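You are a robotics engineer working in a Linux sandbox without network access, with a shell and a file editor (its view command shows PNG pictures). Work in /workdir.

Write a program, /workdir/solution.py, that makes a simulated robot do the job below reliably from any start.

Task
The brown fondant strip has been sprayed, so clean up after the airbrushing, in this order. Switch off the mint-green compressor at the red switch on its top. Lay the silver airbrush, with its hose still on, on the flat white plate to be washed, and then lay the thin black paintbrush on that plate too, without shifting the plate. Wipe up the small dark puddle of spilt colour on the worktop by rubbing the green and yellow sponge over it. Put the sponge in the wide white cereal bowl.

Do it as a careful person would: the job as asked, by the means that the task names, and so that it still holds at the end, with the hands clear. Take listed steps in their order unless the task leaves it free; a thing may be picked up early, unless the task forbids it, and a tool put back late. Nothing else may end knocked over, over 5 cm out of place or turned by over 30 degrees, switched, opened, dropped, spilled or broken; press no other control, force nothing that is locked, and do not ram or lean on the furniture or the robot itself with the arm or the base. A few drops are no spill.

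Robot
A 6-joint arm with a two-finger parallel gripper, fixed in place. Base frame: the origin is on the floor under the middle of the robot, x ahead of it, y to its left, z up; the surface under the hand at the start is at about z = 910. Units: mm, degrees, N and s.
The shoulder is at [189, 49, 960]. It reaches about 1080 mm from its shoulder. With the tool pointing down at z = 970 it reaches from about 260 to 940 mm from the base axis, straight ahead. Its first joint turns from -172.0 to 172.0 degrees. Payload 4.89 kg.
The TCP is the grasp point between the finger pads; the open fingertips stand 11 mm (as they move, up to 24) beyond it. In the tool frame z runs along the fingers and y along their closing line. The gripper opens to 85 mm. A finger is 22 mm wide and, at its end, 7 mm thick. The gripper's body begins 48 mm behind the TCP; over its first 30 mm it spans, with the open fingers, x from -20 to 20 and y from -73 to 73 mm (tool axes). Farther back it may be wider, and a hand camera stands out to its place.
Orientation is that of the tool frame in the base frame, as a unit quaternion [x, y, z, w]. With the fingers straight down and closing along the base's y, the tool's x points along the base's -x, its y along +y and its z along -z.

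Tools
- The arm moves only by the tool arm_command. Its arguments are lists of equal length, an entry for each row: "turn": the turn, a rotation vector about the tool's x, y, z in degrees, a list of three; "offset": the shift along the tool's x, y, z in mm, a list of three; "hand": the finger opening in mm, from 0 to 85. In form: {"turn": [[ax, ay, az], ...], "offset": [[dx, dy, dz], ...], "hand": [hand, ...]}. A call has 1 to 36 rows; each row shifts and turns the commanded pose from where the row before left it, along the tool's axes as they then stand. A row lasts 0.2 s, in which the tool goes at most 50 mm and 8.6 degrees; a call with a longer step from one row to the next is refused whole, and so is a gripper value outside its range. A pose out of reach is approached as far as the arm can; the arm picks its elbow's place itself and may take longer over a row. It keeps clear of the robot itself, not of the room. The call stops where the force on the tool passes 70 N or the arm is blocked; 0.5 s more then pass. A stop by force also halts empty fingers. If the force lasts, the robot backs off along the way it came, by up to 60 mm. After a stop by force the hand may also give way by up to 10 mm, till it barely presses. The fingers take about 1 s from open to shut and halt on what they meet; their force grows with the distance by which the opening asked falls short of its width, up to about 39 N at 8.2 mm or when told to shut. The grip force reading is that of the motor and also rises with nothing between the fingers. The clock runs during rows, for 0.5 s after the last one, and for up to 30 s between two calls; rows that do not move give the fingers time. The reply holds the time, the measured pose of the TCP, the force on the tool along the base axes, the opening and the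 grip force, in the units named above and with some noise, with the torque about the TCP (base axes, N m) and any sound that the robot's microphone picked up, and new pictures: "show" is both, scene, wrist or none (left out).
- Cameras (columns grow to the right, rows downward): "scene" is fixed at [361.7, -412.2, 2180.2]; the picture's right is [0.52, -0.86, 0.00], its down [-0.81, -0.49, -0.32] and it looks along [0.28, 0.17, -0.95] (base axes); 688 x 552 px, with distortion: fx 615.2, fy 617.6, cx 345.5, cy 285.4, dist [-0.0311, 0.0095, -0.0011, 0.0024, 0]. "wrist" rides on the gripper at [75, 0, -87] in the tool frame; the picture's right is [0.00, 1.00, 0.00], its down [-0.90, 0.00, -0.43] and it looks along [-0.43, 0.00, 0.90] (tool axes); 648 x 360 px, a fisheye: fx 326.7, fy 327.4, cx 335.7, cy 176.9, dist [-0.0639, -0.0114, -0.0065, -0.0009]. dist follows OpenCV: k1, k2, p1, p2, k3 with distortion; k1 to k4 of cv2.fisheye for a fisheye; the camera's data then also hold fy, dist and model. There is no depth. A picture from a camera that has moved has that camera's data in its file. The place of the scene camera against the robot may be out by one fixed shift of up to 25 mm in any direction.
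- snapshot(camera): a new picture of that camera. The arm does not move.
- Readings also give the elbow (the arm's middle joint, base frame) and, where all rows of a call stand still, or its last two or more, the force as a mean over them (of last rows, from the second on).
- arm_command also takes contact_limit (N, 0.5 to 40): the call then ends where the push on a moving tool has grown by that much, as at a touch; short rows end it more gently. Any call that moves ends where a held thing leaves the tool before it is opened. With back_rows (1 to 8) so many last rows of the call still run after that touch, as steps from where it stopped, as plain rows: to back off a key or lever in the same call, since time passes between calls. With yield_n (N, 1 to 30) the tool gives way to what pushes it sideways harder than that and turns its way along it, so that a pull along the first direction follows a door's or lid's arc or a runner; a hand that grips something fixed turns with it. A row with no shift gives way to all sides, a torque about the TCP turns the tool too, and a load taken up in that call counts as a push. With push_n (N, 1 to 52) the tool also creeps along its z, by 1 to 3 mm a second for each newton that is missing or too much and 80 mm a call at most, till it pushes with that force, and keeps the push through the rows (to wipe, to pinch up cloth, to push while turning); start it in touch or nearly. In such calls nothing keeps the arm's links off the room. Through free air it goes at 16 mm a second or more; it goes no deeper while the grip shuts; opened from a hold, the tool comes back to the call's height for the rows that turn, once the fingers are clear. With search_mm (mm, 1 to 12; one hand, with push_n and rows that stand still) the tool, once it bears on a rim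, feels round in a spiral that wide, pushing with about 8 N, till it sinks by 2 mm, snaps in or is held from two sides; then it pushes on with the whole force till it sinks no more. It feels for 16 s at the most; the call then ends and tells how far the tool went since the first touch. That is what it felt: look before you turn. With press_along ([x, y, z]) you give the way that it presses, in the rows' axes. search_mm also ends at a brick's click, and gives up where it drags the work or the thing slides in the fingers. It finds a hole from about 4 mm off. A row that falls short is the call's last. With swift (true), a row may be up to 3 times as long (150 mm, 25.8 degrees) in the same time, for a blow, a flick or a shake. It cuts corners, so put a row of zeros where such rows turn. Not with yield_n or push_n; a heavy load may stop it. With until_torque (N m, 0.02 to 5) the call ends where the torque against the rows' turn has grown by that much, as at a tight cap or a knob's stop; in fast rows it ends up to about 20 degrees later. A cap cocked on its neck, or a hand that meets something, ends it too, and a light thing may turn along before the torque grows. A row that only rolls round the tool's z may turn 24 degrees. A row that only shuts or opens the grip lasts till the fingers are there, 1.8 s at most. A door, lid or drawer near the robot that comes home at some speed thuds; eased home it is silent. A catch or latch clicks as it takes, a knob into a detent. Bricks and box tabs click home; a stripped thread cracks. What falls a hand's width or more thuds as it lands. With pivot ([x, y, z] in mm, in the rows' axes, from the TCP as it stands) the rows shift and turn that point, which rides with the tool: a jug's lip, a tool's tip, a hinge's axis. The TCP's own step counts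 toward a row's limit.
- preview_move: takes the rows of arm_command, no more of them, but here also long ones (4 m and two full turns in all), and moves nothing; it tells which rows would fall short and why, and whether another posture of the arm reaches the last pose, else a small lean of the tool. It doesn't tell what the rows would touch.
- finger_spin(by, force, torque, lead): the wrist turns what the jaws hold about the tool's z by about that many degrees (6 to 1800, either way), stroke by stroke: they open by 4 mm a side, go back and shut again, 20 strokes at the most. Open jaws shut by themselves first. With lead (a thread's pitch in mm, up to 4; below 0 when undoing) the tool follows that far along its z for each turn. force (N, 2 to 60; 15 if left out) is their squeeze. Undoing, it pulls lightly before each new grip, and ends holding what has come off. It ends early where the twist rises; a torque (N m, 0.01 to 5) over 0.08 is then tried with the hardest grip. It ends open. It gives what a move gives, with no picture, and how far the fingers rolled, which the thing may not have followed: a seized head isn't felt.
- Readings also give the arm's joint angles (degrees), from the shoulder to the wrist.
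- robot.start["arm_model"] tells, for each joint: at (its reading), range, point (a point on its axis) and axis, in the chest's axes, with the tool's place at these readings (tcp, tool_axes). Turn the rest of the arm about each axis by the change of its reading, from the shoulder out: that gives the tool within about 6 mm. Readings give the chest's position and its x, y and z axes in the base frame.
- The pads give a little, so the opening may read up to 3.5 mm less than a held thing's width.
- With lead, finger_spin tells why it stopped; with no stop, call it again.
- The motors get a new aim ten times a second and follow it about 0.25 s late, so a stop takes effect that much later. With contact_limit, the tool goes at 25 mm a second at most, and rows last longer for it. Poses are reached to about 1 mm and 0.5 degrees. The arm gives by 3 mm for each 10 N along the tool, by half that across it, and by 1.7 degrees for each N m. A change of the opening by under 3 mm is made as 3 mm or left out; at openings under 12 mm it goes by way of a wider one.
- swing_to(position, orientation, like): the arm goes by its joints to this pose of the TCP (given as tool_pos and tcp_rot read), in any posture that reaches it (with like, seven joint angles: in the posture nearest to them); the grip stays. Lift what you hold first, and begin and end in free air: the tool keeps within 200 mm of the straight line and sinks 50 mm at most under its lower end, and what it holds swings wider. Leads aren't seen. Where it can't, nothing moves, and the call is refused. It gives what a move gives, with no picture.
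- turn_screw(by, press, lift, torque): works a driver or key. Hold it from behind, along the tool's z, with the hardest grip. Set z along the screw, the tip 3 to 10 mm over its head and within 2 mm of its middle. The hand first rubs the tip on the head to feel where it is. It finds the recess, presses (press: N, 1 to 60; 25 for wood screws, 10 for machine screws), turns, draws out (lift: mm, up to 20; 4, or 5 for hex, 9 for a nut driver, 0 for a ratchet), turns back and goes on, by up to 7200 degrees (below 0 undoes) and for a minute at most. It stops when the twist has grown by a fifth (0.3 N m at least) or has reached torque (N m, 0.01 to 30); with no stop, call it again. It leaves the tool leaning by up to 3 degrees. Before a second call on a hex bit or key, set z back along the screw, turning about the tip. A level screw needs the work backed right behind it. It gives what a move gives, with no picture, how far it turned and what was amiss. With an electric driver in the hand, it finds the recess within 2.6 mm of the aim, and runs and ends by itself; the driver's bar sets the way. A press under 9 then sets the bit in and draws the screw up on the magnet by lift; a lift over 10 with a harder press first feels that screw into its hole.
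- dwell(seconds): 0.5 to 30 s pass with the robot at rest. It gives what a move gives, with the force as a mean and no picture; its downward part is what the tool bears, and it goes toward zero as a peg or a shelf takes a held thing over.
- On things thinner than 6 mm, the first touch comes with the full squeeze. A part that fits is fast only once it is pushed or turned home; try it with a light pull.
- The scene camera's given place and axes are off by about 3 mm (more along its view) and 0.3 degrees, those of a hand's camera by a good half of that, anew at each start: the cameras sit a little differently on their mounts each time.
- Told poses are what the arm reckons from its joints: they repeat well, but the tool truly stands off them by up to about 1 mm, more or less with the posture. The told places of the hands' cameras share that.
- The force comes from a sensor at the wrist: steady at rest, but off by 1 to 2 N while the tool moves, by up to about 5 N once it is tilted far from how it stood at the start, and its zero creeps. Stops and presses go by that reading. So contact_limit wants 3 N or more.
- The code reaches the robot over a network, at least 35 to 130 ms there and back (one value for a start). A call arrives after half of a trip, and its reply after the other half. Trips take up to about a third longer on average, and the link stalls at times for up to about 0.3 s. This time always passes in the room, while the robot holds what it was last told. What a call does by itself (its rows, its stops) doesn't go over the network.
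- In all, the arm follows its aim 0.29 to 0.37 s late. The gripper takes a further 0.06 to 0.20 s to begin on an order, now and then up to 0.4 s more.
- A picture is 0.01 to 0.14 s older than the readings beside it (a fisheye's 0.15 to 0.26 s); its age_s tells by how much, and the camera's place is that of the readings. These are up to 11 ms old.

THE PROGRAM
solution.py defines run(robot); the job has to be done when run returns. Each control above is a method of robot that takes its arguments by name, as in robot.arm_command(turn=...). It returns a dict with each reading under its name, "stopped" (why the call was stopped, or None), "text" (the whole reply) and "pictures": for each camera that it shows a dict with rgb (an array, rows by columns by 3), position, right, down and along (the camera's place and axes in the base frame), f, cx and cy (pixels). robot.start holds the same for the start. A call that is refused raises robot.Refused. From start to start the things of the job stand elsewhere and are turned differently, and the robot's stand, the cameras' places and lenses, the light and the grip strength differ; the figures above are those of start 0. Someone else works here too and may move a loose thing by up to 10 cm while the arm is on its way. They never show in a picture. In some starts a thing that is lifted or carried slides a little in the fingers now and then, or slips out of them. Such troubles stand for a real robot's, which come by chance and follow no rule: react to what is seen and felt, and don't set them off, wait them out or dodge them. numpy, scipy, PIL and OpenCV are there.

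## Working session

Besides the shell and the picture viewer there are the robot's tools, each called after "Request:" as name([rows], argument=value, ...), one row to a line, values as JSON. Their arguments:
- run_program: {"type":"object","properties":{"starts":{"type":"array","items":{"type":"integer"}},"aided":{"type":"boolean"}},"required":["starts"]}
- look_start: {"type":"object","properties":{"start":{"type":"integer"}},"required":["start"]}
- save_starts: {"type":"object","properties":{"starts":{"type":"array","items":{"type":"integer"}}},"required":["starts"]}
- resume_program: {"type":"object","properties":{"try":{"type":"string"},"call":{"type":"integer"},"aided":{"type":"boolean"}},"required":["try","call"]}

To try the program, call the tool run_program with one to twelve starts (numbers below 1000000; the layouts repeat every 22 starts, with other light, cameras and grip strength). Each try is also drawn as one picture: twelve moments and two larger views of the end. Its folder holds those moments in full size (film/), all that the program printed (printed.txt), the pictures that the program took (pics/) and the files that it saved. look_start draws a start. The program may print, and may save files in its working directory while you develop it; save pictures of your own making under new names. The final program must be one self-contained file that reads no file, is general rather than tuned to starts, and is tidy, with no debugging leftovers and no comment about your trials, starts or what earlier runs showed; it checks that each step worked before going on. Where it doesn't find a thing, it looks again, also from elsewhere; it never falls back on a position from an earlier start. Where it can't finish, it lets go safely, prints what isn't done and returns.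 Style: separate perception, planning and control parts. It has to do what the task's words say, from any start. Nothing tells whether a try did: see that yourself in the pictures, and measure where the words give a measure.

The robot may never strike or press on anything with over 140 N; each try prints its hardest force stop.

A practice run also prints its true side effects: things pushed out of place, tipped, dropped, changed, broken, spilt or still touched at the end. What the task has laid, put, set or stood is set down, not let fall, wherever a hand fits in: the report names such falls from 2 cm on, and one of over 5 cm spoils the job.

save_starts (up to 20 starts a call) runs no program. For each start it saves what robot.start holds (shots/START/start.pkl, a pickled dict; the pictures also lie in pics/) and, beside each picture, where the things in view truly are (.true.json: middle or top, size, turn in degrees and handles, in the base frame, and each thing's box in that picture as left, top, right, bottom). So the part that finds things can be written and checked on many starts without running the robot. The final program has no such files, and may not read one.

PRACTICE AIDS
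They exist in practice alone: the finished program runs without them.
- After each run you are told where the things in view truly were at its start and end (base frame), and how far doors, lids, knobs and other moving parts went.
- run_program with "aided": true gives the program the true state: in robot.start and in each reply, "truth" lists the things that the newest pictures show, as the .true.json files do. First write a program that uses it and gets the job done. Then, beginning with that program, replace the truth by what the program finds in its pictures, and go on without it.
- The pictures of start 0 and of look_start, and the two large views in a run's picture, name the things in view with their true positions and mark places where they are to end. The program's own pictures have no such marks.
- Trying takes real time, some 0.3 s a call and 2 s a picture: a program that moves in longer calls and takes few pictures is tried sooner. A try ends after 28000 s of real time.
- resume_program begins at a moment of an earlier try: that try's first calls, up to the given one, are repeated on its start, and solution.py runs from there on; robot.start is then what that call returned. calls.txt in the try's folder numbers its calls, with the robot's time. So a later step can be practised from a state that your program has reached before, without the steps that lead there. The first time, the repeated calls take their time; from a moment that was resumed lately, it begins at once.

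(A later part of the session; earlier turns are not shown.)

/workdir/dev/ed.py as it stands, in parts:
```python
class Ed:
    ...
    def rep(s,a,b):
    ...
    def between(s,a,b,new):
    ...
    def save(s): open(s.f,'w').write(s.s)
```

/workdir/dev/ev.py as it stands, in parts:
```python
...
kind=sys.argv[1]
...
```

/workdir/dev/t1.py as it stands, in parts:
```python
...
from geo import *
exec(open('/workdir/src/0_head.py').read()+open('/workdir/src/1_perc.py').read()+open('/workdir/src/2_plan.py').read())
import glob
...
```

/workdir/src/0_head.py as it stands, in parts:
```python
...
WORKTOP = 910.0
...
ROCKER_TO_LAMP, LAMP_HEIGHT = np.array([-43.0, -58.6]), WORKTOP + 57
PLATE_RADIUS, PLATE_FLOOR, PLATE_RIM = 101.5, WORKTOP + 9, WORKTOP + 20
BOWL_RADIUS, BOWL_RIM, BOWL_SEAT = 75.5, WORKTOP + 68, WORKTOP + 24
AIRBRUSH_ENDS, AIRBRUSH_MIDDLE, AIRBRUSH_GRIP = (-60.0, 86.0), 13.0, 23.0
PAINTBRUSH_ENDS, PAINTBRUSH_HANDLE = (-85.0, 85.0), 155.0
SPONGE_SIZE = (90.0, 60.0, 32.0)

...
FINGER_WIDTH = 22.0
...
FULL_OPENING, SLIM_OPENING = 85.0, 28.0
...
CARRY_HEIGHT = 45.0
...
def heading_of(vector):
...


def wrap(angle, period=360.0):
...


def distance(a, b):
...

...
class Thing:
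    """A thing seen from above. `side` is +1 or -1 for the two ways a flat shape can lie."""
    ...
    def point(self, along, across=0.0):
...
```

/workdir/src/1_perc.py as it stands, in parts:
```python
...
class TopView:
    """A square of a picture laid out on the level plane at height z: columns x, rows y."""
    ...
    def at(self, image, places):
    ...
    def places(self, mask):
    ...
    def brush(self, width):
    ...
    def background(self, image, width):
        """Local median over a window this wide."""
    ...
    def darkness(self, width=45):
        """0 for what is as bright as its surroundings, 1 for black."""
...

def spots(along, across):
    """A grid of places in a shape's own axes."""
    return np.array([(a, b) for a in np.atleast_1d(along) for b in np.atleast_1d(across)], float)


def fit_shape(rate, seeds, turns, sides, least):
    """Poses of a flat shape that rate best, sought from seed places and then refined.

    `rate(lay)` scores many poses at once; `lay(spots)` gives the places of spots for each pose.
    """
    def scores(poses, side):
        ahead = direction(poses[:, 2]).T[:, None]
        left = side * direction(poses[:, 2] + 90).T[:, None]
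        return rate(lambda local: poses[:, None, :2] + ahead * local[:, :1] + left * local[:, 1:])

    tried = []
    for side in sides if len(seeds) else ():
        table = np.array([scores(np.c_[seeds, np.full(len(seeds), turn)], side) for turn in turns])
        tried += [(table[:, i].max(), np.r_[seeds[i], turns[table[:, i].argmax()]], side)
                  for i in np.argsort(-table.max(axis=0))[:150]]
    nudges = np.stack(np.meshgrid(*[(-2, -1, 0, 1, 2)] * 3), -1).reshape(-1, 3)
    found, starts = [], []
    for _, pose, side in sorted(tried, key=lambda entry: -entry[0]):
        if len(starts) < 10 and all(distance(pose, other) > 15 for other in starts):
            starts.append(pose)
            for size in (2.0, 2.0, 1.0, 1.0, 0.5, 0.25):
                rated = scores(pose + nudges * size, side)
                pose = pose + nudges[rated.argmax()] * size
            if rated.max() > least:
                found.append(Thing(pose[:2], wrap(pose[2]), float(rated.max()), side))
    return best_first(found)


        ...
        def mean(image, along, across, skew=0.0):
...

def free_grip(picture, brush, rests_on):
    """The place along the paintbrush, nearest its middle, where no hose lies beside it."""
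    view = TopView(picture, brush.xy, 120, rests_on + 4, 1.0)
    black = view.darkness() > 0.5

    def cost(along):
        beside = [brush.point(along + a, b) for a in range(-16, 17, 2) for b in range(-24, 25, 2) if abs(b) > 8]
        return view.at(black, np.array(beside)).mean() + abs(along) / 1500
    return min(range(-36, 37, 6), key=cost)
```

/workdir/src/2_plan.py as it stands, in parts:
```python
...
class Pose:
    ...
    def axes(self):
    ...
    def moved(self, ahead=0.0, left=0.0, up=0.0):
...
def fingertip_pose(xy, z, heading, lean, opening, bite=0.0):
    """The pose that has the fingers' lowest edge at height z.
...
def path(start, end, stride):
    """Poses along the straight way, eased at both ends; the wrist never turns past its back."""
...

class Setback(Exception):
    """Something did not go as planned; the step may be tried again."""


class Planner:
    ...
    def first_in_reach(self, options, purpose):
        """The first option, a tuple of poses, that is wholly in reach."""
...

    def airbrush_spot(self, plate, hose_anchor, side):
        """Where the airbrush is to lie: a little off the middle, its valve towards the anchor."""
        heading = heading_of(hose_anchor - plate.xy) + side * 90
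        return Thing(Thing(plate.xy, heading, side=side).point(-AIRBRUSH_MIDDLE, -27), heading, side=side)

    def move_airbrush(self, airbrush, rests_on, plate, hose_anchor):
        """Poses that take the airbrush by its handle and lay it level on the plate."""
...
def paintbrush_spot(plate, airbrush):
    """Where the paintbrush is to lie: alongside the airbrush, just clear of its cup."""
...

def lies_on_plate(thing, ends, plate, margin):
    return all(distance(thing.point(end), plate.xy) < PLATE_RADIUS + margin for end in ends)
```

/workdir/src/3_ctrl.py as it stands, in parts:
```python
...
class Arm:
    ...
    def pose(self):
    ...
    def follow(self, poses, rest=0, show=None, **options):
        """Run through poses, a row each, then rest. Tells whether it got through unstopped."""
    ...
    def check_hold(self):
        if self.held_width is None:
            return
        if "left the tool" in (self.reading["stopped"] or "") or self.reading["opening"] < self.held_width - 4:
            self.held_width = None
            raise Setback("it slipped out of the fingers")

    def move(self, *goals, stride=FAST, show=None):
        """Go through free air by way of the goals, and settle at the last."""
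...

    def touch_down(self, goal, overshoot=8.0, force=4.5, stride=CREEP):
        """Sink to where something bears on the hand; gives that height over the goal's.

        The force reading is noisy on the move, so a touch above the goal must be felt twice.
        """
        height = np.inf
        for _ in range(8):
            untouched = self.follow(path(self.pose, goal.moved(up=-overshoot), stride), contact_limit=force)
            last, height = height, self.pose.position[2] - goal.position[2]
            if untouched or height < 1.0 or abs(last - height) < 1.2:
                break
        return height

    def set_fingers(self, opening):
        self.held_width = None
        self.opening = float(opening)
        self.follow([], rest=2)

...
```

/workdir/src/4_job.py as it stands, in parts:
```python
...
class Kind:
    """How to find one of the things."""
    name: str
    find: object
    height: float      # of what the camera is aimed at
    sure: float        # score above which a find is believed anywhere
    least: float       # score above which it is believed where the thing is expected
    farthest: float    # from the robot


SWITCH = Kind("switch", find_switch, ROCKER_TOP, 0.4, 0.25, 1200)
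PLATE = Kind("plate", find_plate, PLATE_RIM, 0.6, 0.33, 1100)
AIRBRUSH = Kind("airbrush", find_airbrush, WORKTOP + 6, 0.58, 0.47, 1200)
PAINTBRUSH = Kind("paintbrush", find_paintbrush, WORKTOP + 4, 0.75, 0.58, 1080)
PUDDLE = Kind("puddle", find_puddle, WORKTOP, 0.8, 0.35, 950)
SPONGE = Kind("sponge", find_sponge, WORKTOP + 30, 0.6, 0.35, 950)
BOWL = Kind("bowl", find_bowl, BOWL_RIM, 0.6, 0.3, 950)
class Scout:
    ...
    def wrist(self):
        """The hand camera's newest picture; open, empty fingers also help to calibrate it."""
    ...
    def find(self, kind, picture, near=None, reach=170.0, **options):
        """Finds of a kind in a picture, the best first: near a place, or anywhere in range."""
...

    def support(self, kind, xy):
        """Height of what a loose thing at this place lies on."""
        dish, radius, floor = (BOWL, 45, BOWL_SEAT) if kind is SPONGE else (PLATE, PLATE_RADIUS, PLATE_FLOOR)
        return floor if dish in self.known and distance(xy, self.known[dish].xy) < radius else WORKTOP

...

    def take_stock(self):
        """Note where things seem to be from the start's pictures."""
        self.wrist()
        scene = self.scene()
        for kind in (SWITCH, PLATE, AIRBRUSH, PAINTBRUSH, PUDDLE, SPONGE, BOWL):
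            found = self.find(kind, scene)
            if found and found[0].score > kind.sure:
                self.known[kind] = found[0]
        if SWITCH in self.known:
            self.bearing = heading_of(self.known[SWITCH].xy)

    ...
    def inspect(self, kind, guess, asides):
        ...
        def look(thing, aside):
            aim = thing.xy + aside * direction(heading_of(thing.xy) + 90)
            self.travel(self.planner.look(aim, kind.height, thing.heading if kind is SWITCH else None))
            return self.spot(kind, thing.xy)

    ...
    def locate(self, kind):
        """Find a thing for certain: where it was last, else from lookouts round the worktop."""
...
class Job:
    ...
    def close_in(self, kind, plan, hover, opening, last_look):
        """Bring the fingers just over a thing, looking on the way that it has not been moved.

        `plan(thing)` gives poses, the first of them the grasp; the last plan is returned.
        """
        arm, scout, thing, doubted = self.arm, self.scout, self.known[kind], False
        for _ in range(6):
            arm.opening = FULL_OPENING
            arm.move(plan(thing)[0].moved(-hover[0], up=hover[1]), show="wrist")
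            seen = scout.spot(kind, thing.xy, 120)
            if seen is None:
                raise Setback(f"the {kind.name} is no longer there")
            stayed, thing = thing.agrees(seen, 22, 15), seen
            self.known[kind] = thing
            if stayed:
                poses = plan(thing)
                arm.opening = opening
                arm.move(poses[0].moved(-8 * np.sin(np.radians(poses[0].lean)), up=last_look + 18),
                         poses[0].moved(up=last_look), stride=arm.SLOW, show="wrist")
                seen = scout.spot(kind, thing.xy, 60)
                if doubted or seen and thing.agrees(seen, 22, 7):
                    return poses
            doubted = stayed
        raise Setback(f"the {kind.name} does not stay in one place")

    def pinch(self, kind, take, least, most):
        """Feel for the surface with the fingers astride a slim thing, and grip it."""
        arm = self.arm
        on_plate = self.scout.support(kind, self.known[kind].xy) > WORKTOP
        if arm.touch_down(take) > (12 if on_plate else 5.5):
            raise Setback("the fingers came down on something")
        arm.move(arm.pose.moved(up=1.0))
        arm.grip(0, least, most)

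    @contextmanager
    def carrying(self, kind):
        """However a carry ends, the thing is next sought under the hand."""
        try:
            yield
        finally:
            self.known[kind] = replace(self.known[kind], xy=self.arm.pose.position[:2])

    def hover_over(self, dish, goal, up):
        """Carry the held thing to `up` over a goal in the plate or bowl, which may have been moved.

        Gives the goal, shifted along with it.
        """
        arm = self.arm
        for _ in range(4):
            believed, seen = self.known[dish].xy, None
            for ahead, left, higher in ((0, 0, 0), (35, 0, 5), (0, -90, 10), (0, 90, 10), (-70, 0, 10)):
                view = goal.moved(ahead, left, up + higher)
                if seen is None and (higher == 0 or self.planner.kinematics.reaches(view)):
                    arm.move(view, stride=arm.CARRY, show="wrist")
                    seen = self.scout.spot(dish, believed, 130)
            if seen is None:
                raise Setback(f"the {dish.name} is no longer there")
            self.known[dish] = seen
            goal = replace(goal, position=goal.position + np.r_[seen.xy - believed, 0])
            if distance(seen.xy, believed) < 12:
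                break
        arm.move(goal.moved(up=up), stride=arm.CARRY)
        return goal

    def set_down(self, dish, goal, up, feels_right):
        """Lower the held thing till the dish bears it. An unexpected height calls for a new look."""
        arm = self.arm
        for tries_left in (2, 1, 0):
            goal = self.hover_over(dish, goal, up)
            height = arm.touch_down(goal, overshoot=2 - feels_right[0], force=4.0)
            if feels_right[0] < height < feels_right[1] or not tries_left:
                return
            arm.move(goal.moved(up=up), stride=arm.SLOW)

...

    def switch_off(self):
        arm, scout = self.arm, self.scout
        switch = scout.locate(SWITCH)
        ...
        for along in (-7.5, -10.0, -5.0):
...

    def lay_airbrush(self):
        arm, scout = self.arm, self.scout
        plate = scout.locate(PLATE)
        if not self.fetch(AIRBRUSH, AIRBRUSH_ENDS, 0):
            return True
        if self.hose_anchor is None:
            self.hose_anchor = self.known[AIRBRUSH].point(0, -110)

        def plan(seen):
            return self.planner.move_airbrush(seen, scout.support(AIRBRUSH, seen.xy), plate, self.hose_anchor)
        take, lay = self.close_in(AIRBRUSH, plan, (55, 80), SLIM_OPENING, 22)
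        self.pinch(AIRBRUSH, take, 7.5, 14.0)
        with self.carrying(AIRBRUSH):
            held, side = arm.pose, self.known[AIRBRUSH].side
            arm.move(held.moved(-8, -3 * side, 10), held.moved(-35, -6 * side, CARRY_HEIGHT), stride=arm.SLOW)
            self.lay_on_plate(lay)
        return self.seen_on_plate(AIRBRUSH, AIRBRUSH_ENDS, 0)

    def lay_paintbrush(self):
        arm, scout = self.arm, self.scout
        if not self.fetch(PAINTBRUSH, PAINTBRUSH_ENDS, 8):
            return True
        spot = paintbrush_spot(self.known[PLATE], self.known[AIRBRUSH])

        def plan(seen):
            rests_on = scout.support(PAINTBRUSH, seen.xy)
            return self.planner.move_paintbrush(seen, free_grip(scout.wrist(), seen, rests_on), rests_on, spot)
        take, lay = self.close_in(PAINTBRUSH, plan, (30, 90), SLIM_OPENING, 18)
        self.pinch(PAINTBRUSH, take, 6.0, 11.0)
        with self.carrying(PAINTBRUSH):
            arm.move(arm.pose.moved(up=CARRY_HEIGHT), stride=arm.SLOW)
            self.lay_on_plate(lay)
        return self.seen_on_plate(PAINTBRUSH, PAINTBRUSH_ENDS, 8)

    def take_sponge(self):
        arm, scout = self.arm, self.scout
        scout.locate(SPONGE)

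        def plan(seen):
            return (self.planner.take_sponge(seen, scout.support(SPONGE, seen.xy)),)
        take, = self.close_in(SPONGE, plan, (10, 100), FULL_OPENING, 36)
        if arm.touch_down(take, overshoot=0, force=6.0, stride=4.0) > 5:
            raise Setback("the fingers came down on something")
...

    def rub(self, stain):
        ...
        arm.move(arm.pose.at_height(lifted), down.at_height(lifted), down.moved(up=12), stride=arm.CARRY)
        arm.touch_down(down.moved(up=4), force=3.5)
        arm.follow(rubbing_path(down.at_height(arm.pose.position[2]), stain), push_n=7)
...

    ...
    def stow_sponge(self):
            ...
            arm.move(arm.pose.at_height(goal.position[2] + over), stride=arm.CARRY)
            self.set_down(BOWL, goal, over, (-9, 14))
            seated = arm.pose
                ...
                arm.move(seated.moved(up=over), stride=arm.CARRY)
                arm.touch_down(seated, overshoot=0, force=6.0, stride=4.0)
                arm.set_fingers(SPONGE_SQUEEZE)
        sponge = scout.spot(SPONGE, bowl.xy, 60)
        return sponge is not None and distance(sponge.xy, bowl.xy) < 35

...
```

View /workdir/view/a.png

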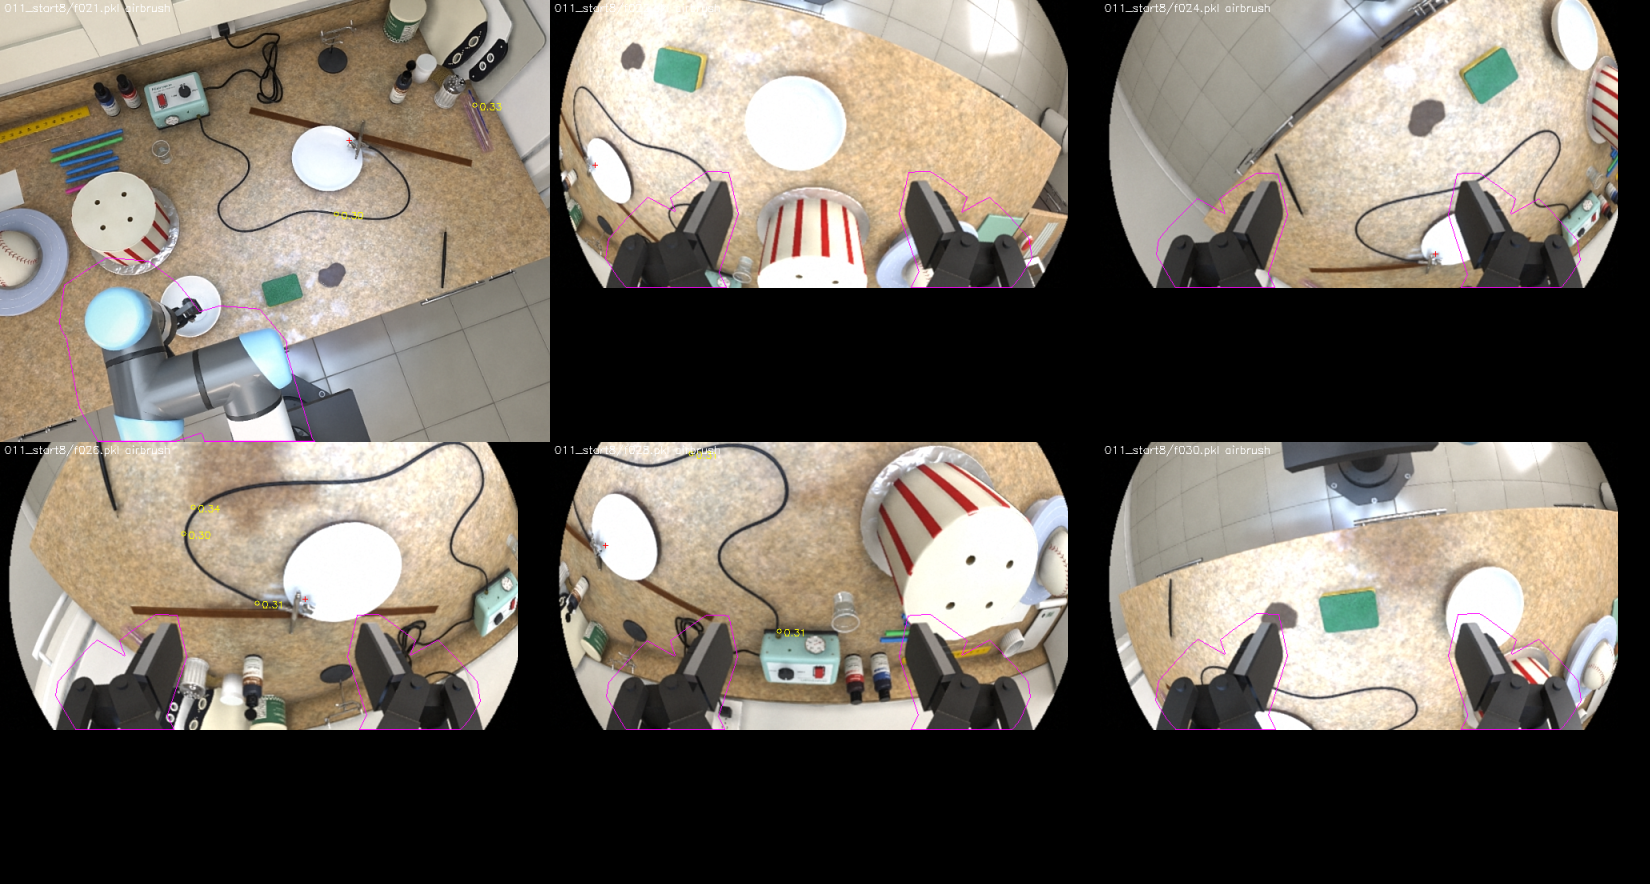

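```bash
cd /workdir; sed -n 14,60p runs/011_start9/log.txt | cut -c1-190; grep -h -B4 "   touch" runs/011_start{5,6}/log.txt | grep -E "contact_limit|touch" | cut -c1-140
```

```text
25.4 #9 find plate W  [([780, -330], 0, 0.83)] err -1.6 -0.8 0.0
28.2 #10 find airbrush W {'rests_on': 910.0} [([846, -561], -68, 0.79), ([941, -655], -70, 0.43), ([838, -539], 112, 0.37)] err 5.5 3.3 -1.3
31.2 #11 find airbrush W {'rests_on': 910.0} [([845, -560], -66, 0.79), ([836, -540], 112, 0.39), ([712, -573], -10, 0.33)] err 3.8 2.3 -0.1
34.9 #12 find airbrush W {'rests_on': 910.0} [([845, -558], -66, 0.8), ([836, -540], 112, 0.37), ([880, -624], -59, 0.34)] err 3.1 3.1 0.9
38.6 cmd {'contact_limit': 4.5} [853.2, -576.7, 936.2] lean 26 F [0.9, -1.9, 1.2] open 28.1 0.1 ['stopped in row 15: the force on the tool changed b']
   touch 0.6
41.4 cmd  [853.2, -577.7, 937.1] lean 26 F [1.2, -0.4, -0.3] open 10.6 36.2 
   TRUTH 44.0 airbrush [ 821. -542.  961.] -80.0 90 tcp [833.0, -547.6, 982.2]
   TRUTH 47.9 airbrush [ 773. -365.  956.] -22.0 80 tcp [783.0, -357.6, 980.4]
47.9 #13 find plate W  [([782, -329], 0, 0.51)] err -0.2 -0.2 0.0
   TRUTH 49.0 airbrush [ 774. -365.  960.] -22.0 95 tcp [784.8, -356.8, 981.3]
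   TRUTH 51.4 airbrush [ 775. -365.  943.] -22.0 69 tcp [784.8, -357.2, 970.4]
51.4 cmd {'contact_limit': 4.0} [784.8, -357.2, 970.4] lean 26 F [-0.6, -1.0, 0.1] open 10.9 36.6 ['stopped in row 9: the force on the tool changed by']
53.2 cmd {'contact_limit': 4.0} [784.4, -357.0, 965.5] lean 26 F [0.8, -0.2, -0.4] open 10.9 36.2 ['stopped in row 6: the force on the tool changed by']
   TRUTH 55.4 airbrush [ 773. -364.  936.] -23.0 84 tcp [784.6, -356.7, 957.9]
55.4 cmd {'contact_limit': 4.0} [784.6, -356.7, 957.9] lean 26 F [0.5, -0.6, -0.5] open 10.6 37.0 ['stopped in row 8: the force on the tool changed by']
56.7 cmd {'contact_limit': 4.0} [784.7, -356.2, 956.3] lean 26 F [1.9, -0.5, -0.1] open 10.6 37.1 ['stopped in row 4: the force on the tool changed by']
58.2 cmd {'contact_limit': 4.0} [784.9, -356.7, 955.2] lean 26 F [1.2, -1.4, -1.1] open 10.6 37.0 ['stopped in row 4: the force on the tool changed by']
   touch 9.9
   TRUTH 59.6 airbrush [ 773. -364.  960.] -23.0 86 tcp [784.1, -356.4, 981.6]
61.1 #14 find plate W  [([781, -330], 0, 0.5)] err -0.1 -0.8 0.0
   TRUTH 63.0 airbrush [ 770. -363.  969.] -20.0 120 tcp [784.1, -357.4, 981.7]
63.0 cmd {'contact_limit': 4.0} [784.1, -357.4, 981.7] lean 26 F [0.9, -0.9, -1.0] open 9.9 36.8 ['stopped in row 1: the force on the tool changed by']
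64.5 cmd {'contact_limit': 4.0} [783.6, -357.5, 980.4] lean 26 F [0.7, -1.3, -1.3] open 10.6 36.7 ['stopped in row 4: the force on the tool changed by']
65.3 cmd {'contact_limit': 4.0} [783.6, -357.6, 980.4] lean 26 F [1.3, -1.3, -1.0] open 10.6 36.4 ['stopped in row 1: the force on the tool changed by']
   touch 35.1
67.8 #15 find plate W  [([781, -330], 0, 0.52)] err 0.2 -0.5 0.0
   TRUTH 69.7 airbrush [ 771. -363.  972.] -20.0 122 tcp [784.2, -357.4, 981.8]
69.7 cmd {'contact_limit': 4.0} [784.2, -357.4, 981.8] lean 26 F [1.1, -1.2, -0.7] open 9.9 36.6 ['stopped in row 1: the force on the tool changed by']
70.4 cmd {'contact_limit': 4.0} [784.2, -357.6, 981.8] lean 26 F [0.4, -0.9, -1.7] open 10.6 36.6 ['stopped in row 1: the force on the tool changed by']
   touch 36.5
   TRUTH 71.8 airbrush [ 774. -369.  927.] -26.0 92 tcp [784.2, -357.6, 981.9]
71.8 cmd  [784.2, -357.6, 981.9] lean 26 F [0.4, -0.9, -0.6] open 24.1 0.2 
78.1 #16 find plate W  [([780, -331], 0, 0.88)] err -1.4 -1.7 0.0
78.1 #17 find airbrush W {'rests_on': 919.0} [([765, -360], -11, 0.76), ([753, -433], 83, 0.39), ([741, -356], 168, 0.32)] err 3.0 0.6 0.4
82.6 #18 find paintbrush W {'rests_on': 910.0} [([447, -559], -158, 1.02), ([448, -558], -158, 1.01), ([447, -559], -158, 1.01)] err 2.0 0.2 0.8
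86.7 #19 find paintbrush W {'rests_on': 910.0} [([450, -559], -158, 1.05), ([451, -559], -158, 1.05), ([450, -558], -158, 1.03)] err -0.9 1.0 0.8
90.6 #20 find paintbrush W {'rests_on': 910.0} [([451, -558], -158, 1.02), ([450, -559], -158, 1.01), ([450, -559], -158, 1.0)] err -1.3 1.0 0.5
93.8 cmd {'contact_limit': 4.5} [450.3, -558.3, 933.9] lean 0 F [-0.8, 0.3, 0.5] open 27.7 0.1 ['stopped in row 12: the force on the tool changed b']
   touch 0.8
96.5 cmd  [450.3, -558.4, 934.7] lean 0 F [-0.9, -0.6, -1.0] open 8.9 36.8 
   TRUTH 98.8 fine paintbrush [ 449. -558.  959.] -158.0 0 tcp [450.1, -558.0, 979.4]
   TRUTH 104.3 fine paintbrush [ 781. -314.  957.] 169.0 1 tcp [781.7, -314.5, 977.2]
104.3 #21 find plate W  [([781, -330], 0, 0.47)] err 0.4 -1.0 0.0
   TRUTH 110.0 fine paintbrush [ 783. -315.  927.] 169.0 0 tcp [783.9, -315.6, 947.0]
110.0 cmd {'contact_limit': 4.0} [783.9, -315.6, 947.0] lean 0 F [-0.3, -0.1, 1.0] open 8.9 37.2 ['stopped in row 20: the force on the tool changed b']
111.5 cmd {'contact_limit': 4.0} [783.9, -315.5, 946.9] lean 0 F [-0.8, -0.2, 0.9] open 8.9 36.9 ['stopped in row 5: the force on the tool changed by']
38.8 cmd {'contact_limit': 4.5} [854.4, -578.7, 935.7] lean 26 F [0.3, -1.3, 1.3] open 28.5 0.1 ['stopped in row 15: the force on the tool c
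   touch 0.1
50.9 cmd {'contact_limit': 4.0} [805.8, -310.3, 979.8] lean 26 F [-1.5, -0.5, 0.2] open 10.4 45.2 ['stopped in row 5: the force on the tool 
52.2 cmd {'contact_limit': 4.0} [805.8, -311.2, 978.0] lean 26 F [-0.4, -2.4, -2.5] open 9.9 45.6 ['stopped in row 4: the force on the tool 
53.0 cmd {'contact_limit': 4.0} [805.9, -311.0, 978.4] lean 26 F [-0.4, -0.7, -1.1] open 10.4 44.2 ['stopped in row 1: the force on the tool
   touch 33.1
57.7 cmd {'contact_limit': 4.0} [806.1, -309.7, 981.4] lean 26 F [-3.5, 0.3, 2.1] open 10.4 45.0 ['stopped in row 1: the force on the tool c
59.1 cmd {'contact_limit': 4.0} [806.2, -309.9, 980.7] lean 26 F [1.9, -2.8, -5.3] open 10.4 44.7 ['stopped in row 5: the force on the tool 
   touch 35.4
65.0 cmd {'contact_limit': 4.0} [805.1, -310.5, 974.3] lean 26 F [-0.3, -1.6, -0.4] open 10.4 44.5 ['stopped in row 8: the force on the tool
66.3 cmd {'contact_limit': 4.0} [804.3, -310.2, 973.6] lean 26 F [0.0, -0.9, 1.0] open 10.4 45.9 ['stopped in row 3: the force on the tool c
   touch 28.3
90.9 cmd {'contact_limit': 4.5} [426.8, -591.0, 933.7] lean 0 F [-0.8, -0.3, 0.5] open 28.0 0.0 ['stopped in row 13: the force on the tool c
   touch 0.6
108.6 cmd {'contact_limit': 4.0} [807.3, -265.5, 947.6] lean 0 F [-0.9, -0.4, 1.2] open 8.8 44.9 ['stopped in row 21: the force on the tool 
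110.1 cmd {'contact_limit': 4.0} [807.4, -265.8, 947.0] lean 1 F [-0.4, -0.5, -0.1] open 8.8 44.2 ['stopped in row 4: the force on the tool 
   touch 4.0
148.4 cmd {'contact_limit': 6.0} [391.0, -142.4, 943.1] lean 0 F [0.1, -0.3, -0.2] open 84.8 0.1 
   touch 0.1
155.4 cmd {'contact_limit': 3.5} [458.7, -251.4, 948.2] lean 0 F [-0.2, -0.3, 0.5] open 47.2 5.6 ['stopped in row 7: the force on the tool c
157.1 cmd {'contact_limit': 3.5} [459.1, -251.9, 945.7] lean 0 F [-0.2, -0.1, 2.1] open 47.2 6.1 ['stopped in row 6: the force on the tool c
   touch -1.3
185.2 cmd {'contact_limit': 4.0} [521.3, 163.1, 958.1] lean 0 F [-0.7, -1.3, 2.2] open 47.2 5.9 ['stopped in row 35: the force on the tool c
   touch -4.9
40.3 cmd {'contact_limit': 4.5} [853.3, -579.3, 937.1] lean 26 F [0.0, -0.3, 1.3] open 27.9 0.2 ['stopped in row 16: the force on the tool c
41.9 cmd {'contact_limit': 4.5} [853.2, -579.2, 937.1] lean 26 F [0.1, -0.5, 1.4] open 27.9 0.0 ['stopped in row 5: the force on the tool ch
   touch 1.5
58.0 cmd {'contact_limit': 4.0} [747.7, -320.1, 947.3] lean 26 F [-0.2, -0.5, 0.8] open 10.3 26.5 ['stopped in row 21: the force on the tool
59.5 cmd {'contact_limit': 4.0} [747.4, -319.9, 947.2] lean 26 F [0.0, -0.4, 0.6] open 10.3 26.9 ['stopped in row 4: the force on the tool c
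   touch 1.9
84.7 cmd {'contact_limit': 4.5} [516.0, -623.4, 934.3] lean 0 F [-0.2, 0.3, 0.4] open 27.9 0.0 ['stopped in row 13: the force on the tool ch
86.2 cmd {'contact_limit': 4.5} [516.0, -623.4, 934.3] lean 0 F [-0.1, 0.0, 0.4] open 27.9 0.1 ['stopped in row 4: the force on the tool cha
   touch 1.2
103.4 cmd {'contact_limit': 4.0} [740.4, -273.0, 948.0] lean 0 F [0.6, -0.2, 0.6] open 8.8 27.0 ['stopped in row 20: the force on the tool c
104.9 cmd {'contact_limit': 4.0} [740.4, -273.0, 947.9] lean 0 F [0.1, -0.2, 0.5] open 8.8 26.8 ['stopped in row 4: the force on the tool ch
   touch 4.9
133.4 cmd {'contact_limit': 6.0} [444.9, -53.4, 943.3] lean 0 F [-0.4, 0.0, -0.4] open 85.1 0.0 
   touch 0.3
141.3 cmd {'contact_limit': 3.5} [459.0, -250.5, 946.9] lean 0 F [-0.4, -0.4, 1.9] open 48.4 5.7 ['stopped in row 7: the force on the tool c
   touch -0.1
167.9 cmd {'contact_limit': 4.0} [457.7, 112.9, 960.6] lean 0 F [-0.4, -0.2, 2.5] open 48.4 5.9 ['stopped in row 34: the force on the tool c
   touch -2.4
```

```bash
cd /workdir; for d in runs/0{09,10,11}_*; do echo "== $d"; awk '/find plate W/{n++} /cmd  .*open 1[01]\./{print} /TRUTH.*airbrush/{print} /contact_limit.: 4.0.*open (9\.[5-9]|1[01]\.)/{c++} END{print "stops",c}' $d/log.txt | cut -c1-130 | head -9; done; ls runs | tr '\n' ' '
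```

```text
== runs/009_start6
== runs/010_start6
== runs/011_start10
41.3 cmd  [1078.9, 124.6, 935.7] lean 42 F [-0.9, 0.5, 0.2] open 10.5 28.9 
   TRUTH 43.9 airbrush [1035.  126.  962.] -37.0 95 tcp [1044.1, 132.1, 980.9]
   TRUTH 48.0 airbrush [845. 278. 959.] 19.0 88 tcp [844.6, 288.5, 980.3]
   TRUTH 49.1 airbrush [845. 280. 955.] 18.0 90 tcp [844.7, 289.8, 980.2]
   TRUTH 53.9 airbrush [845. 279. 926.] 20.0 90 tcp [844.9, 289.9, 946.5]
stops 2
== runs/011_start5
41.6 cmd  [854.4, -578.8, 936.8] lean 26 F [0.6, -0.9, 0.8] open 10.4 44.8 
   TRUTH 44.3 airbrush [ 822. -543.  961.] -81.0 87 tcp [834.6, -549.3, 981.5]
   TRUTH 48.2 airbrush [ 792. -318.  958.] -26.0 86 tcp [804.6, -310.7, 981.4]
   TRUTH 50.9 airbrush [ 793. -317.  955.] -27.0 87 tcp [805.8, -310.3, 979.8]
   TRUTH 65.0 airbrush [ 789. -317.  950.] -26.0 86 tcp [805.1, -310.5, 974.3]
   TRUTH 67.8 airbrush [ 793. -319.  927.] -26.0 91 tcp [804.4, -310.4, 973.3]
stops 7
== runs/011_start6
45.0 cmd  [853.1, -579.3, 938.0] lean 26 F [0.1, 0.0, 0.5] open 10.3 26.7 
   TRUTH 47.8 airbrush [ 823. -543.  961.] -82.0 87 tcp [834.3, -549.9, 982.9]
   TRUTH 52.0 airbrush [ 737. -329.  958.] -14.0 84 tcp [746.3, -321.3, 982.2]
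   TRUTH 53.2 airbrush [ 739. -328.  956.] -14.0 84 tcp [747.8, -319.7, 981.1]
   TRUTH 58.0 airbrush [ 738. -328.  925.] -14.0 89 tcp [747.7, -320.1, 947.3]
stops 2
== runs/011_start7
42.2 cmd  [1076.8, 127.6, 934.5] lean 40 F [-0.3, 0.1, 1.8] open 10.5 27.2 
   TRUTH 44.9 airbrush [1035.  127.  961.] -36.0 87 tcp [1041.9, 134.6, 979.3]
   TRUTH 48.8 airbrush [873. 212. 961.] 24.0 87 tcp [869.4, 221.9, 979.2]
   TRUTH 55.0 airbrush [871. 210. 926.] 24.0 90 tcp [867.8, 220.4, 944.3]
stops 1
== runs/011_start8
44.7 cmd  [853.7, -576.7, 937.8] lean 26 F [0.2, -0.4, 0.7] open 10.4 30.6 
   TRUTH 47.4 airbrush [ 822. -543.  961.] -82.0 87 tcp [834.4, -547.4, 982.7]
   TRUTH 49.1 airbrush [ 819. -520.  918.] -71.0 87 tcp [810.1, -474.9, 983.0]
72.1 cmd  [835.0, -526.0, 937.6] lean 20 F [-0.1, -0.4, 0.6] open 10.4 30.7 
   TRUTH 74.8 airbrush [ 795. -495.  963.] -71.0 87 tcp [811.1, -500.5, 982.7]
   TRUTH 76.8 airbrush [ 792. -462.  930.] -48.0 77 tcp [792.8, -430.3, 981.3]
stops 
== runs/011_start9
41.4 cmd  [853.2, -577.7, 937.1] lean 26 F [1.2, -0.4, -0.3] open 10.6 36.2 
   TRUTH 44.0 airbrush [ 821. -542.  961.] -80.0 90 tcp [833.0, -547.6, 982.2]
   TRUTH 47.9 airbrush [ 773. -365.  956.] -22.0 80 tcp [783.0, -357.6, 980.4]
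   TRUTH 49.0 airbrush [ 774. -365.  960.] -22.0 95 tcp [784.8, -356.8, 981.3]
   TRUTH 51.4 airbrush [ 775. -365.  943.] -22.0 69 tcp [784.8, -357.2, 970.4]
   TRUTH 55.4 airbrush [ 773. -364.  936.] -23.0 84 tcp [784.6, -356.7, 957.9]
   TRUTH 59.6 airbrush [ 773. -364.  960.] -23.0 86 tcp [784.1, -356.4, 981.6]
   TRUTH 63.0 airbrush [ 770. -363.  969.] -20.0 120 tcp [784.1, -357.4, 981.7]
   TRUTH 69.7 airbrush [ 771. -363.  972.] -20.0 122 tcp [784.2, -357.4, 981.8]
003_start0 004_start0 005_start0 005_start13 005_start21 005_start4 006_start0 007_start1 007_start2 007_start3 007_start4 007_start5 007_start6 008_start6 009_start6 010_start6 011_start10 011_start5 011_start6 011_start7 011_start8 011_start9 012_start9 awk: fatal: cannot open file `runs/009_start6/log.txt' for reading: No such file or directory
awk: fatal: cannot open file `runs/010_start6/log.txt' for reading: No such file or directory
```

```bash
cd /workdir; cat runs/012_start9/printed.txt | head -40; ls runs/012_start9; sed -n 1,40p runs/011_start9/calls.txt | cut -c1-160
```

```text
rest 63.1 981.3 9.9 36.9 [1.1, -0.6, -1.5] ([770.0, -363.0, 969.0], 120) 
rest 64.1 981.4 9.9 37.1 [1.0, -0.7, -1.5] ([770.0, -363.0, 969.0], 120) 
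rest 64.9 981.4 9.9 36.6 [0.8, -0.7, -1.5] ([770.0, -363.0, 969.0], 120) 
rest 65.8 981.4 9.9 36.4 [1.0, -0.8, -1.5] ([770.0, -363.0, 969.0], 120) 
rest 66.7 981.4 9.9 36.4 [1.1, -0.8, -1.9] ([770.0, -363.0, 969.0], 120) 
4 68.0 979.9 10.9 36.8 [0.4, -1.6, -1.3] ([769.0, -361.0, 971.0], 136) stopped in row 4: the force on the tool changed by as much a
back 69.1 981.9 10.9 36.1 [0.3, -1.0, -1.7] ([770.0, -361.0, 973.0], 136) 
8 72.1 967.4 10.9 37.0 [0.9, -0.1, -0.9] ([770.0, -361.0, 959.0], 136) stopped in row 12: the force on the tool changed by as much 
back 73.3 981.2 10.9 36.6 [1.0, -0.4, -1.3] ([770.0, -361.0, 973.0], 136) 
15 77.1 965.5 10.9 37.3 [1.0, -0.7, -0.4] ([770.0, -361.0, 958.0], 136) stopped in row 15: the force on the tool changed by as much 
back 78.3 981.6 10.9 36.7 [1.8, -1.0, -1.6] ([770.0, -360.0, 974.0], 136) 
calls.txt
film
film.png
pics
printed.txt
solution.py
1 8.4 s arm_command
2 12.4 s arm_command
3 13.5 s arm_command
4 16.1 s arm_command
5 18.4 s arm_command
6 20.2 s arm_command
7 25.4 s arm_command
8 28.2 s arm_command
9 31.2 s arm_command
10 34.9 s arm_command
11 38.6 s arm_command
12 39.7 s arm_command
13 41.4 s arm_command
14 44.0 s arm_command
15 47.9 s arm_command
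16 49.0 s arm_command
17 51.4 s arm_command
18 53.2 s arm_command
19 55.4 s arm_command
20 56.7 s arm_command
21 58.2 s arm_command
22 59.6 s arm_command
23 61.1 s arm_command
24 62.2 s arm_command
25 63.0 s arm_command
26 64.5 s arm_command
27 65.3 s arm_command
28 66.3 s arm_command
29 67.8 s arm_command
30 68.9 s arm_command
31 69.7 s arm_command
32 70.4 s arm_command
33 71.8 s arm_command
34 74.1 s arm_command
35 75.6 s arm_command
36 78.1 s arm_command
37 82.6 s arm_command
38 86.7 s arm_command
39 90.6 s arm_command
40 93.8 s arm_command
```

```bash
cd /workdir; python3 - <<'E'
import sys; sys.path.insert(0,'dev')
from ed import Ed
# ---------------- head
e=Ed('0_head.py')
e.rep('''PLATE_RADIUS, PLATE_FLOOR, PLATE_RIM = 101.5, WORKTOP + 9, WORKTOP + 20
''','''PLATE_WELL, PLATE_RADIUS, PLATE_FLOOR, PLATE_RIM = 65.0, 101.5, WORKTOP + 9, WORKTOP + 20
''')
e.rep('''AIRBRUSH_ENDS, AIRBRUSH_MIDDLE, AIRBRUSH_GRIP = (-60.0, 86.0), 13.0, 23.0
PAINTBRUSH_ENDS, PAINTBRUSH_HANDLE = (-85.0, 85.0), 155.0
''','''AIRBRUSH_ENDS, AIRBRUSH_GRIPS = (-60.0, 86.0), (23, 29, 35, 41, 47, 53)
PAINTBRUSH_ENDS, PAINTBRUSH_GRIPS, PAINTBRUSH_HANDLE = (-85.0, 85.0), (0, *range(-60, 61, 6)), 155.0
''')
# ---------------- perception
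e=Ed('1_perc.py')
e.between('def free_grip',None,'''def clutter_beside(picture, tool, z, grips):
    """For each grip along a tool, the share of the fingers' way that the hose or the strip takes."""
    view = TopView(picture, tool.xy, 120, z, 1.0)
    taken = (view.darkness() > 0.5) | (view.coolness < view.background(view.coolness, 70) - 0.35)
    return [view.at(taken, under_fingers(tool, along, 16)).mean() for along in grips]
''')
e.rep('''    for _, pose, side in sorted(tried, key=lambda entry: -entry[0]):
        if len(starts) < 10 and all(distance(pose, other) > 15 for other in starts):
''','''    for _, pose, side in sorted(tried, key=lambda entry: -entry[0]):
        if len(starts) < 12 and all(distance(pose, other) > 15 or abs(wrap(pose[2] - other[2])) > 30 for other in starts):
''')
e.rep('''def spots(along, across):
    """A grid of places in a shape's own axes."""
    return np.array([(a, b) for a in np.atleast_1d(along) for b in np.atleast_1d(across)], float)


''','')
e=Ed('0_head.py')
e.s+='''

def spots(along, across):
    """A grid of places in a shape's own axes."""
    return np.array([(a, b) for a in np.atleast_1d(along) for b in np.atleast_1d(across)], float)


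def under_fingers(tool, along, half_width):
    """The places that the fingers sweep as they shut on a slim tool."""
    across = np.arange(9, SLIM_OPENING / 2 + 9, 2)
    return np.array([tool.point(*spot) for spot in spots(along + np.linspace(-half_width, half_width, 13), np.r_[-across, across])])
'''; e.save()
# ---------------- planning
e=Ed('2_plan.py')
e.rep('''class Setback(Exception):''','''def ground_height(places, plate):
    """Height of the plate, or else the worktop, at places."""
    radius = np.linalg.norm(places - plate.xy, axis=-1)
    return np.where(radius > PLATE_RADIUS + 1, WORKTOP, np.interp(radius, (PLATE_WELL, PLATE_RADIUS), (PLATE_FLOOR, PLATE_RIM)))


def underside(tool, ends, plate, along=0.0):
    """Height of a straight tool's underside, which may lie on the plate or across its rim."""
    middle, stations, slopes = np.mean(ends), np.linspace(*ends, 80), np.linspace(-0.35, 0.35, 71)
    ground = ground_height(np.array([tool.point(station) for station in stations]), plate)
    heights = (ground - slopes[:, None] * (stations - middle)).max(axis=1)
    return float(heights.min() + slopes[heights.argmin()] * (along - middle))


@dataclass(frozen=True)
class Grip:
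    """Where to pinch a slim tool: the place along it and the height for the fingertips."""
    along: float
    floor: float
    may_feel: bool  # bare, flat ground is there for the fingertips to touch


def choose_grip(tool, ends, grips, clutter, plate):
    """The grip nearest the first at which the fingers get down beside the tool unhindered."""
    options = []
    for along, taken in zip(grips, clutter):
        ground = ground_height(under_fingers(tool, along, FINGER_WIDTH / 2 + 3), plate)
        level = underside(tool, ends, plate, along)
        floor = max(ground.max() + 2 * (taken > 0.1), level - 6)
        flat = floor - ground.min() < 0.5
        cost = abs(along - grips[0]) / 600 + taken + max(0.0, ground.max() - level) / 15 + 0.03 * (np.ptp(ground) > 5)
        options.append((cost, Grip(along, floor, flat)))
    return min(options, key=lambda option: option[0])[1]


class Setback(Exception):''')
e.between('''    def airbrush_spot(''','''    def take_sponge''','''    def move_airbrush(self, airbrush, grip, plate, hose_anchor):
        """Poses that take the airbrush and lay it a little off the plate's middle, valve to anchor."""
        def options():
            for turn in (0, -20, 20, -45, 45):
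                heading = heading_of(hose_anchor - plate.xy) + airbrush.side * 90 + turn
                goal = Thing(plate.xy, heading, side=airbrush.side).point(grip.along - np.mean(AIRBRUSH_ENDS), -27)
                for back in (0, 180):
                    for lean in range(20, 50, 2):
                        take = fingertip_pose(airbrush.point(grip.along), grip.floor, airbrush.heading + back,
                                              lean, SLIM_OPENING, 4)
                        lay = fingertip_pose(goal, PLATE_FLOOR, heading + back, lean, 10, 4)
                        yield take, lay, lay.moved(up=CARRY_HEIGHT)
        return self.first_in_reach(options(), "move the airbrush")[:2]

    def move_paintbrush(self, brush, grip, spot):
        """Poses that take the paintbrush and lay it level at the spot."""
        def nearest_first(thing):
            return sorted((0, 180), key=lambda back: abs(wrap(thing.heading + back - heading_of(thing.xy) + 10)))

        def options():
            goal = Thing(spot.xy, spot.heading + nearest_first(spot)[0])
            for lean in range(0, 41, 5):
                for back in nearest_first(brush):
                    take = fingertip_pose(brush.point(grip.along), grip.floor, brush.heading + back, lean, SLIM_OPENING, 4)
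                    lay = fingertip_pose(goal.point(-grip.along if back else grip.along), PLATE_FLOOR, goal.heading, lean, 8, 4)
                    yield take, take.moved(-30, up=90), lay, lay.moved(10, up=CARRY_HEIGHT)
        take, _, lay, _ = self.first_in_reach(options(), "move the paintbrush")
        return take, lay

''')
# ---------------- control
e=Ed('3_ctrl.py')
e.between('    def touch_down','    def set_fingers','''    def touch_down(self, goal, forces=(4.5, 4.5), trusted=1.8, overshoot=8.0, stride=CREEP):
        """Sink to where something bears on the hand; gives that height over the goal's.

        The force reading is noisy on the move, so a touch more than `trusted` above the goal
        counts only once it has stood up to each of the forces in turn.
        """
        height, stops = np.inf, 0
        for _ in range(14):
            untouched = self.follow(path(self.pose, goal.moved(up=-overshoot), stride), contact_limit=forces[stops])
            last, height = height, self.pose.position[2] - goal.position[2]
            stops = stops + 1 if last - height < 1.5 else 1
            if untouched or height < trusted or stops == len(forces):
                break
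        return height

''')
e.rep('self.held_width - 4:','self.held_width - 2.5:')
# ---------------- job
e=Ed('4_job.py')
e.rep('''    farthest: float    # from the robot
''','''    farthest: float    # from the robot
    ends: tuple = ()   # of a slim tool, along it
    grips: tuple = ()  # places along a slim tool where it may be pinched, the best first
''')
e.rep('0.58, 0.47, 1200)','0.6, 0.46, 1200, AIRBRUSH_ENDS, AIRBRUSH_GRIPS)')
e.rep('0.75, 0.58, 1080)','0.75, 0.58, 1080, PAINTBRUSH_ENDS, PAINTBRUSH_GRIPS)')
e.between('    def support(','    def take_stock','''    def support(self, kind, thing):
        """Height of what a loose thing lies on."""
        if kind.ends and PLATE in self.known:
            return underside(thing, kind.ends, self.known[PLATE])
        in_bowl = kind is SPONGE and BOWL in self.known and distance(thing.xy, self.known[BOWL].xy) < 45
        return BOWL_SEAT if in_bowl else WORKTOP

    def spot(self, kind, guess, reach=170.0):
        """The thing as the hand camera's newest picture shows it near a guess, or None."""
        options = {"rests_on": self.support(kind, guess)} if kind in (AIRBRUSH, PAINTBRUSH, SPONGE) else {}
        found = [thing for thing in self.find(kind, self.wrist(), guess.xy, reach, **options) if thing.score > kind.least]
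        return max(found, key=lambda thing: thing.score - distance(thing.xy, guess.xy) / 1000, default=None)

    def grip_for(self, kind, tool):
        clutter = clutter_beside(self.wrist(), tool, self.support(kind, tool), kind.grips)
        return choose_grip(tool, kind.ends, kind.grips, clutter, self.known[PLATE])

''')
e.rep('return self.spot(kind, thing.xy)','return self.spot(kind, thing)')
e.rep('scout.spot(kind, thing.xy, 120)','scout.spot(kind, thing, 120)')
e.rep('scout.spot(kind, thing.xy, 60)','scout.spot(kind, thing, 60)')
e.rep('''            believed, seen = self.known[dish].xy, None
''','''            believed, seen = self.known[dish], None
''')
e.rep('''np.r_[seen.xy - believed, 0])
            if distance(seen.xy, believed) < 12:''','''np.r_[seen.xy - believed.xy, 0])
            if distance(seen.xy, believed.xy) < 12:''')
e.between('    def pinch(','    @contextmanager','''    def pinch(self, take, grip, least, most):
        """Lower the fingers astride a slim tool, by feel where the ground allows, and grip it."""
        arm = self.arm
        height = arm.touch_down(take) if grip.may_feel else arm.touch_down(take.moved(up=2.2), overshoot=0)
        if height > 5.0:
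            raise Setback("the fingers came down on something")
        if grip.may_feel:
            arm.move(arm.pose.moved(up=1.0))
        arm.grip(least - 1, least, most)

''')
e.between('    def set_down(','    def switch_off','''    def set_down(self, dish, goal, up, feels_right, forces):
        """Lower the held thing till the dish bears it. An unexpected height calls for a new look."""
        arm = self.arm
        for tries_left in (2, 1, 0):
            goal = self.hover_over(dish, goal, up)
            height = arm.touch_down(goal, forces, trusted=7.0, overshoot=2 - feels_right[0])
            if feels_right[0] < height < feels_right[1] or not tries_left:
                return
            arm.move(goal.moved(up=up), stride=arm.SLOW)

    def lay_on_plate(self, lay, earliest):
        arm = self.arm
        self.set_down(PLATE, lay, CARRY_HEIGHT - (PLATE_FLOOR - WORKTOP), (-6, earliest), (4.0, 8.0, 13.0, 18.0))
        arm.set_fingers(SLIM_OPENING - 4)
        arm.move(arm.pose.moved(up=22), stride=arm.SLOW / 2)

    def seen_on_plate(self, kind):
        """Look at the plate; tells whether the tool lies on it from end to end."""
        plate = self.scout.locate(PLATE)
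        seen = self.scout.spot(kind, plate, 110)
        if seen:
            self.known[kind] = seen
        return seen is not None and lies_on_plate(seen, kind.ends, plate)

''')
e.between('    def lay_airbrush','    def take_sponge','''    def lay_airbrush(self):
        arm, scout = self.arm, self.scout
        plate = scout.locate(PLATE)
        if lies_on_plate(scout.locate(AIRBRUSH), AIRBRUSH.ends, plate):
            return True
        if self.hose_anchor is None:
            self.hose_anchor = self.known[AIRBRUSH].point(0, -110)

        def plan(seen):
            grip = scout.grip_for(AIRBRUSH, seen)
            return *self.planner.move_airbrush(seen, grip, plate, self.hose_anchor), grip
        take, lay, grip = self.close_in(AIRBRUSH, plan, (55, 80), SLIM_OPENING, 22)
        self.pinch(take, grip, 7.5, 14.0)
        with self.carrying(AIRBRUSH):
            held, side = arm.pose, self.known[AIRBRUSH].side
            lift = CARRY_HEIGHT - (grip.floor - WORKTOP)
            arm.move(held.moved(-8, -3 * side, 10), held.moved(-35, -6 * side, lift), stride=arm.SLOW)
            self.lay_on_plate(lay, 25)
        return self.seen_on_plate(AIRBRUSH)

    def lay_paintbrush(self):
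        arm, scout = self.arm, self.scout
        if lies_on_plate(scout.locate(PAINTBRUSH), PAINTBRUSH.ends, self.known[PLATE]):
            return True
        spot = paintbrush_spot(self.known[PLATE], self.known[AIRBRUSH])

        def plan(seen):
            grip = scout.grip_for(PAINTBRUSH, seen)
            return *self.planner.move_paintbrush(seen, grip, spot), grip
        take, lay, grip = self.close_in(PAINTBRUSH, plan, (30, 90), SLIM_OPENING, 18)
        self.pinch(take, grip, 4.0, 11.0)
        with self.carrying(PAINTBRUSH):
            arm.move(arm.pose.moved(up=CARRY_HEIGHT - (grip.floor - WORKTOP)), stride=arm.SLOW)
            self.lay_on_plate(lay, 14)
        return self.seen_on_plate(PAINTBRUSH)

''')
e.rep('scout.support(SPONGE, seen.xy)','scout.support(SPONGE, seen)')
e.rep('arm.touch_down(take, overshoot=0, force=6.0, stride=4.0)','arm.touch_down(take, (6.0, 6.0), overshoot=0, stride=4.0)')
e.rep('arm.touch_down(down.moved(up=4), force=3.5)','arm.touch_down(down.moved(up=4), (3.5, 3.5))')
e.rep('self.set_down(BOWL, goal, over, (-9, 14))','self.set_down(BOWL, goal, over, (-9, 14), (4.0, 4.0))')
e.rep('arm.touch_down(seated, overshoot=0, force=6.0, stride=4.0)','arm.touch_down(seated, (6.0, 6.0), overshoot=0, stride=4.0)')
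e.rep('scout.spot(SPONGE, bowl.xy, 60)','scout.spot(SPONGE, bowl, 60)')
e=Ed('2_plan.py')
e.between('def lies_on_plate',None,'''def lies_on_plate(tool, ends, plate):
    """Whether a slim tool lies well within the plate, its tips at most just over the rim."""
    return (distance(tool.point(np.mean(ends)), plate.xy) < PLATE_WELL
            and all(distance(tool.point(end), plate.xy) < PLATE_RADIUS + 5 for end in ends))
''')
E
sh dev/make.sh; W="(.5,.5,.3)" python3 dev/ev.py airbrush 8; cd dev; python3 t1.py scene air
```

```text
1410 solution.py
141 true pct [0.   0.53 0.64 0.68 0.83] false max [0.42 0.45 0.51] err mean/sd [ 3.3  2.5 -0. ] [2.6 2.5 1.4]
011_start8/f048.pkl 0.00 0.44 [0 0 0] 930.0 1198
011_start8/f073.pkl 0.00 0.36 [0 0 0] 930.0 1210
011_start8/f076.pkl 0.50 0.43 [ 7.  -1.5  4.4] 930.0 1198
011_start8/f062.pkl 0.52 0.44 [ 7.4 -1.5  3.7] 930.0 1198
011_start8/f034.pkl 0.51 0.43 [ 7.2 -1.4  4.2] 930.0 1198
007_start5/f021.pkl 0.60 0.51 [  4.9 -10.4  -1.6] 926.0 1081
011_start8/f020.pkl 0.52 0.41 [ 6.8 -1.6  4.4] 930.0 1199
007_start5/f023.pkl 0.62 0.51 [  5.2 -10.6  -1.3] 926.0 1082
air 2.3s 0:0.70[!0.42@58,-346] 1:0.73[!0.37@37,-287] 2:0.77[!0.44@-1121,-266] 3:0.66[!0.49@128,66] 4:0.72[!0.43@-480,-501] 5:0.75[!0.43@57,-330] 6:0.65[!0.44@-442,-368] 7:0.74[!0.47@108,69] 8:0.69[!0.39@35,-120] 9:0.71[!0.48@53,-352] 10:0.72[!0.54@118,84] 11:0.76[!0.45@55,-343] 12:0.60[!0.38@-965,-212] 13:0.74[!0.40@-987,-186] 14:0.66[!0.49@-197,-860] 15:0.65[!0.39@-94,673] 16:0.67[!0.41@-190,-867] 17:0.73[!0.58@112,138] 19:0.73[!0.44@74,-339] 20:0.75[!0.47@-142,830] 21:0.71[!0.47@-248,-873] 22:0.74[!0.39@-84,658] 23:0.66[!0.39@-411,-321] 24:0.62[!0.43@122,115] 25:0.75[!0.45@33,-110] 26:0.67[!0.41@-467,-509] 27:0.66[!0.47@-212,-865] 28:0.72[!0.48@73,-328] 29:0.68[!0.38@-732,-517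] 30:0.76[!0.44@-248,-879] 31:0.72[!0.58@100,120] 32:0.62[!0.44@102,90] 33:0.68[!0.38@59,-330] 34:0.69[!0.34@-29,-77] 35:0.70[!0.40@37,-288] 36:0.69[!0.49@-54,-322] 37:0.72[!0.44@58,-119] 38:0.69[!0.37@49,-346] 39:0.61[!0.36@-403,-355]
```

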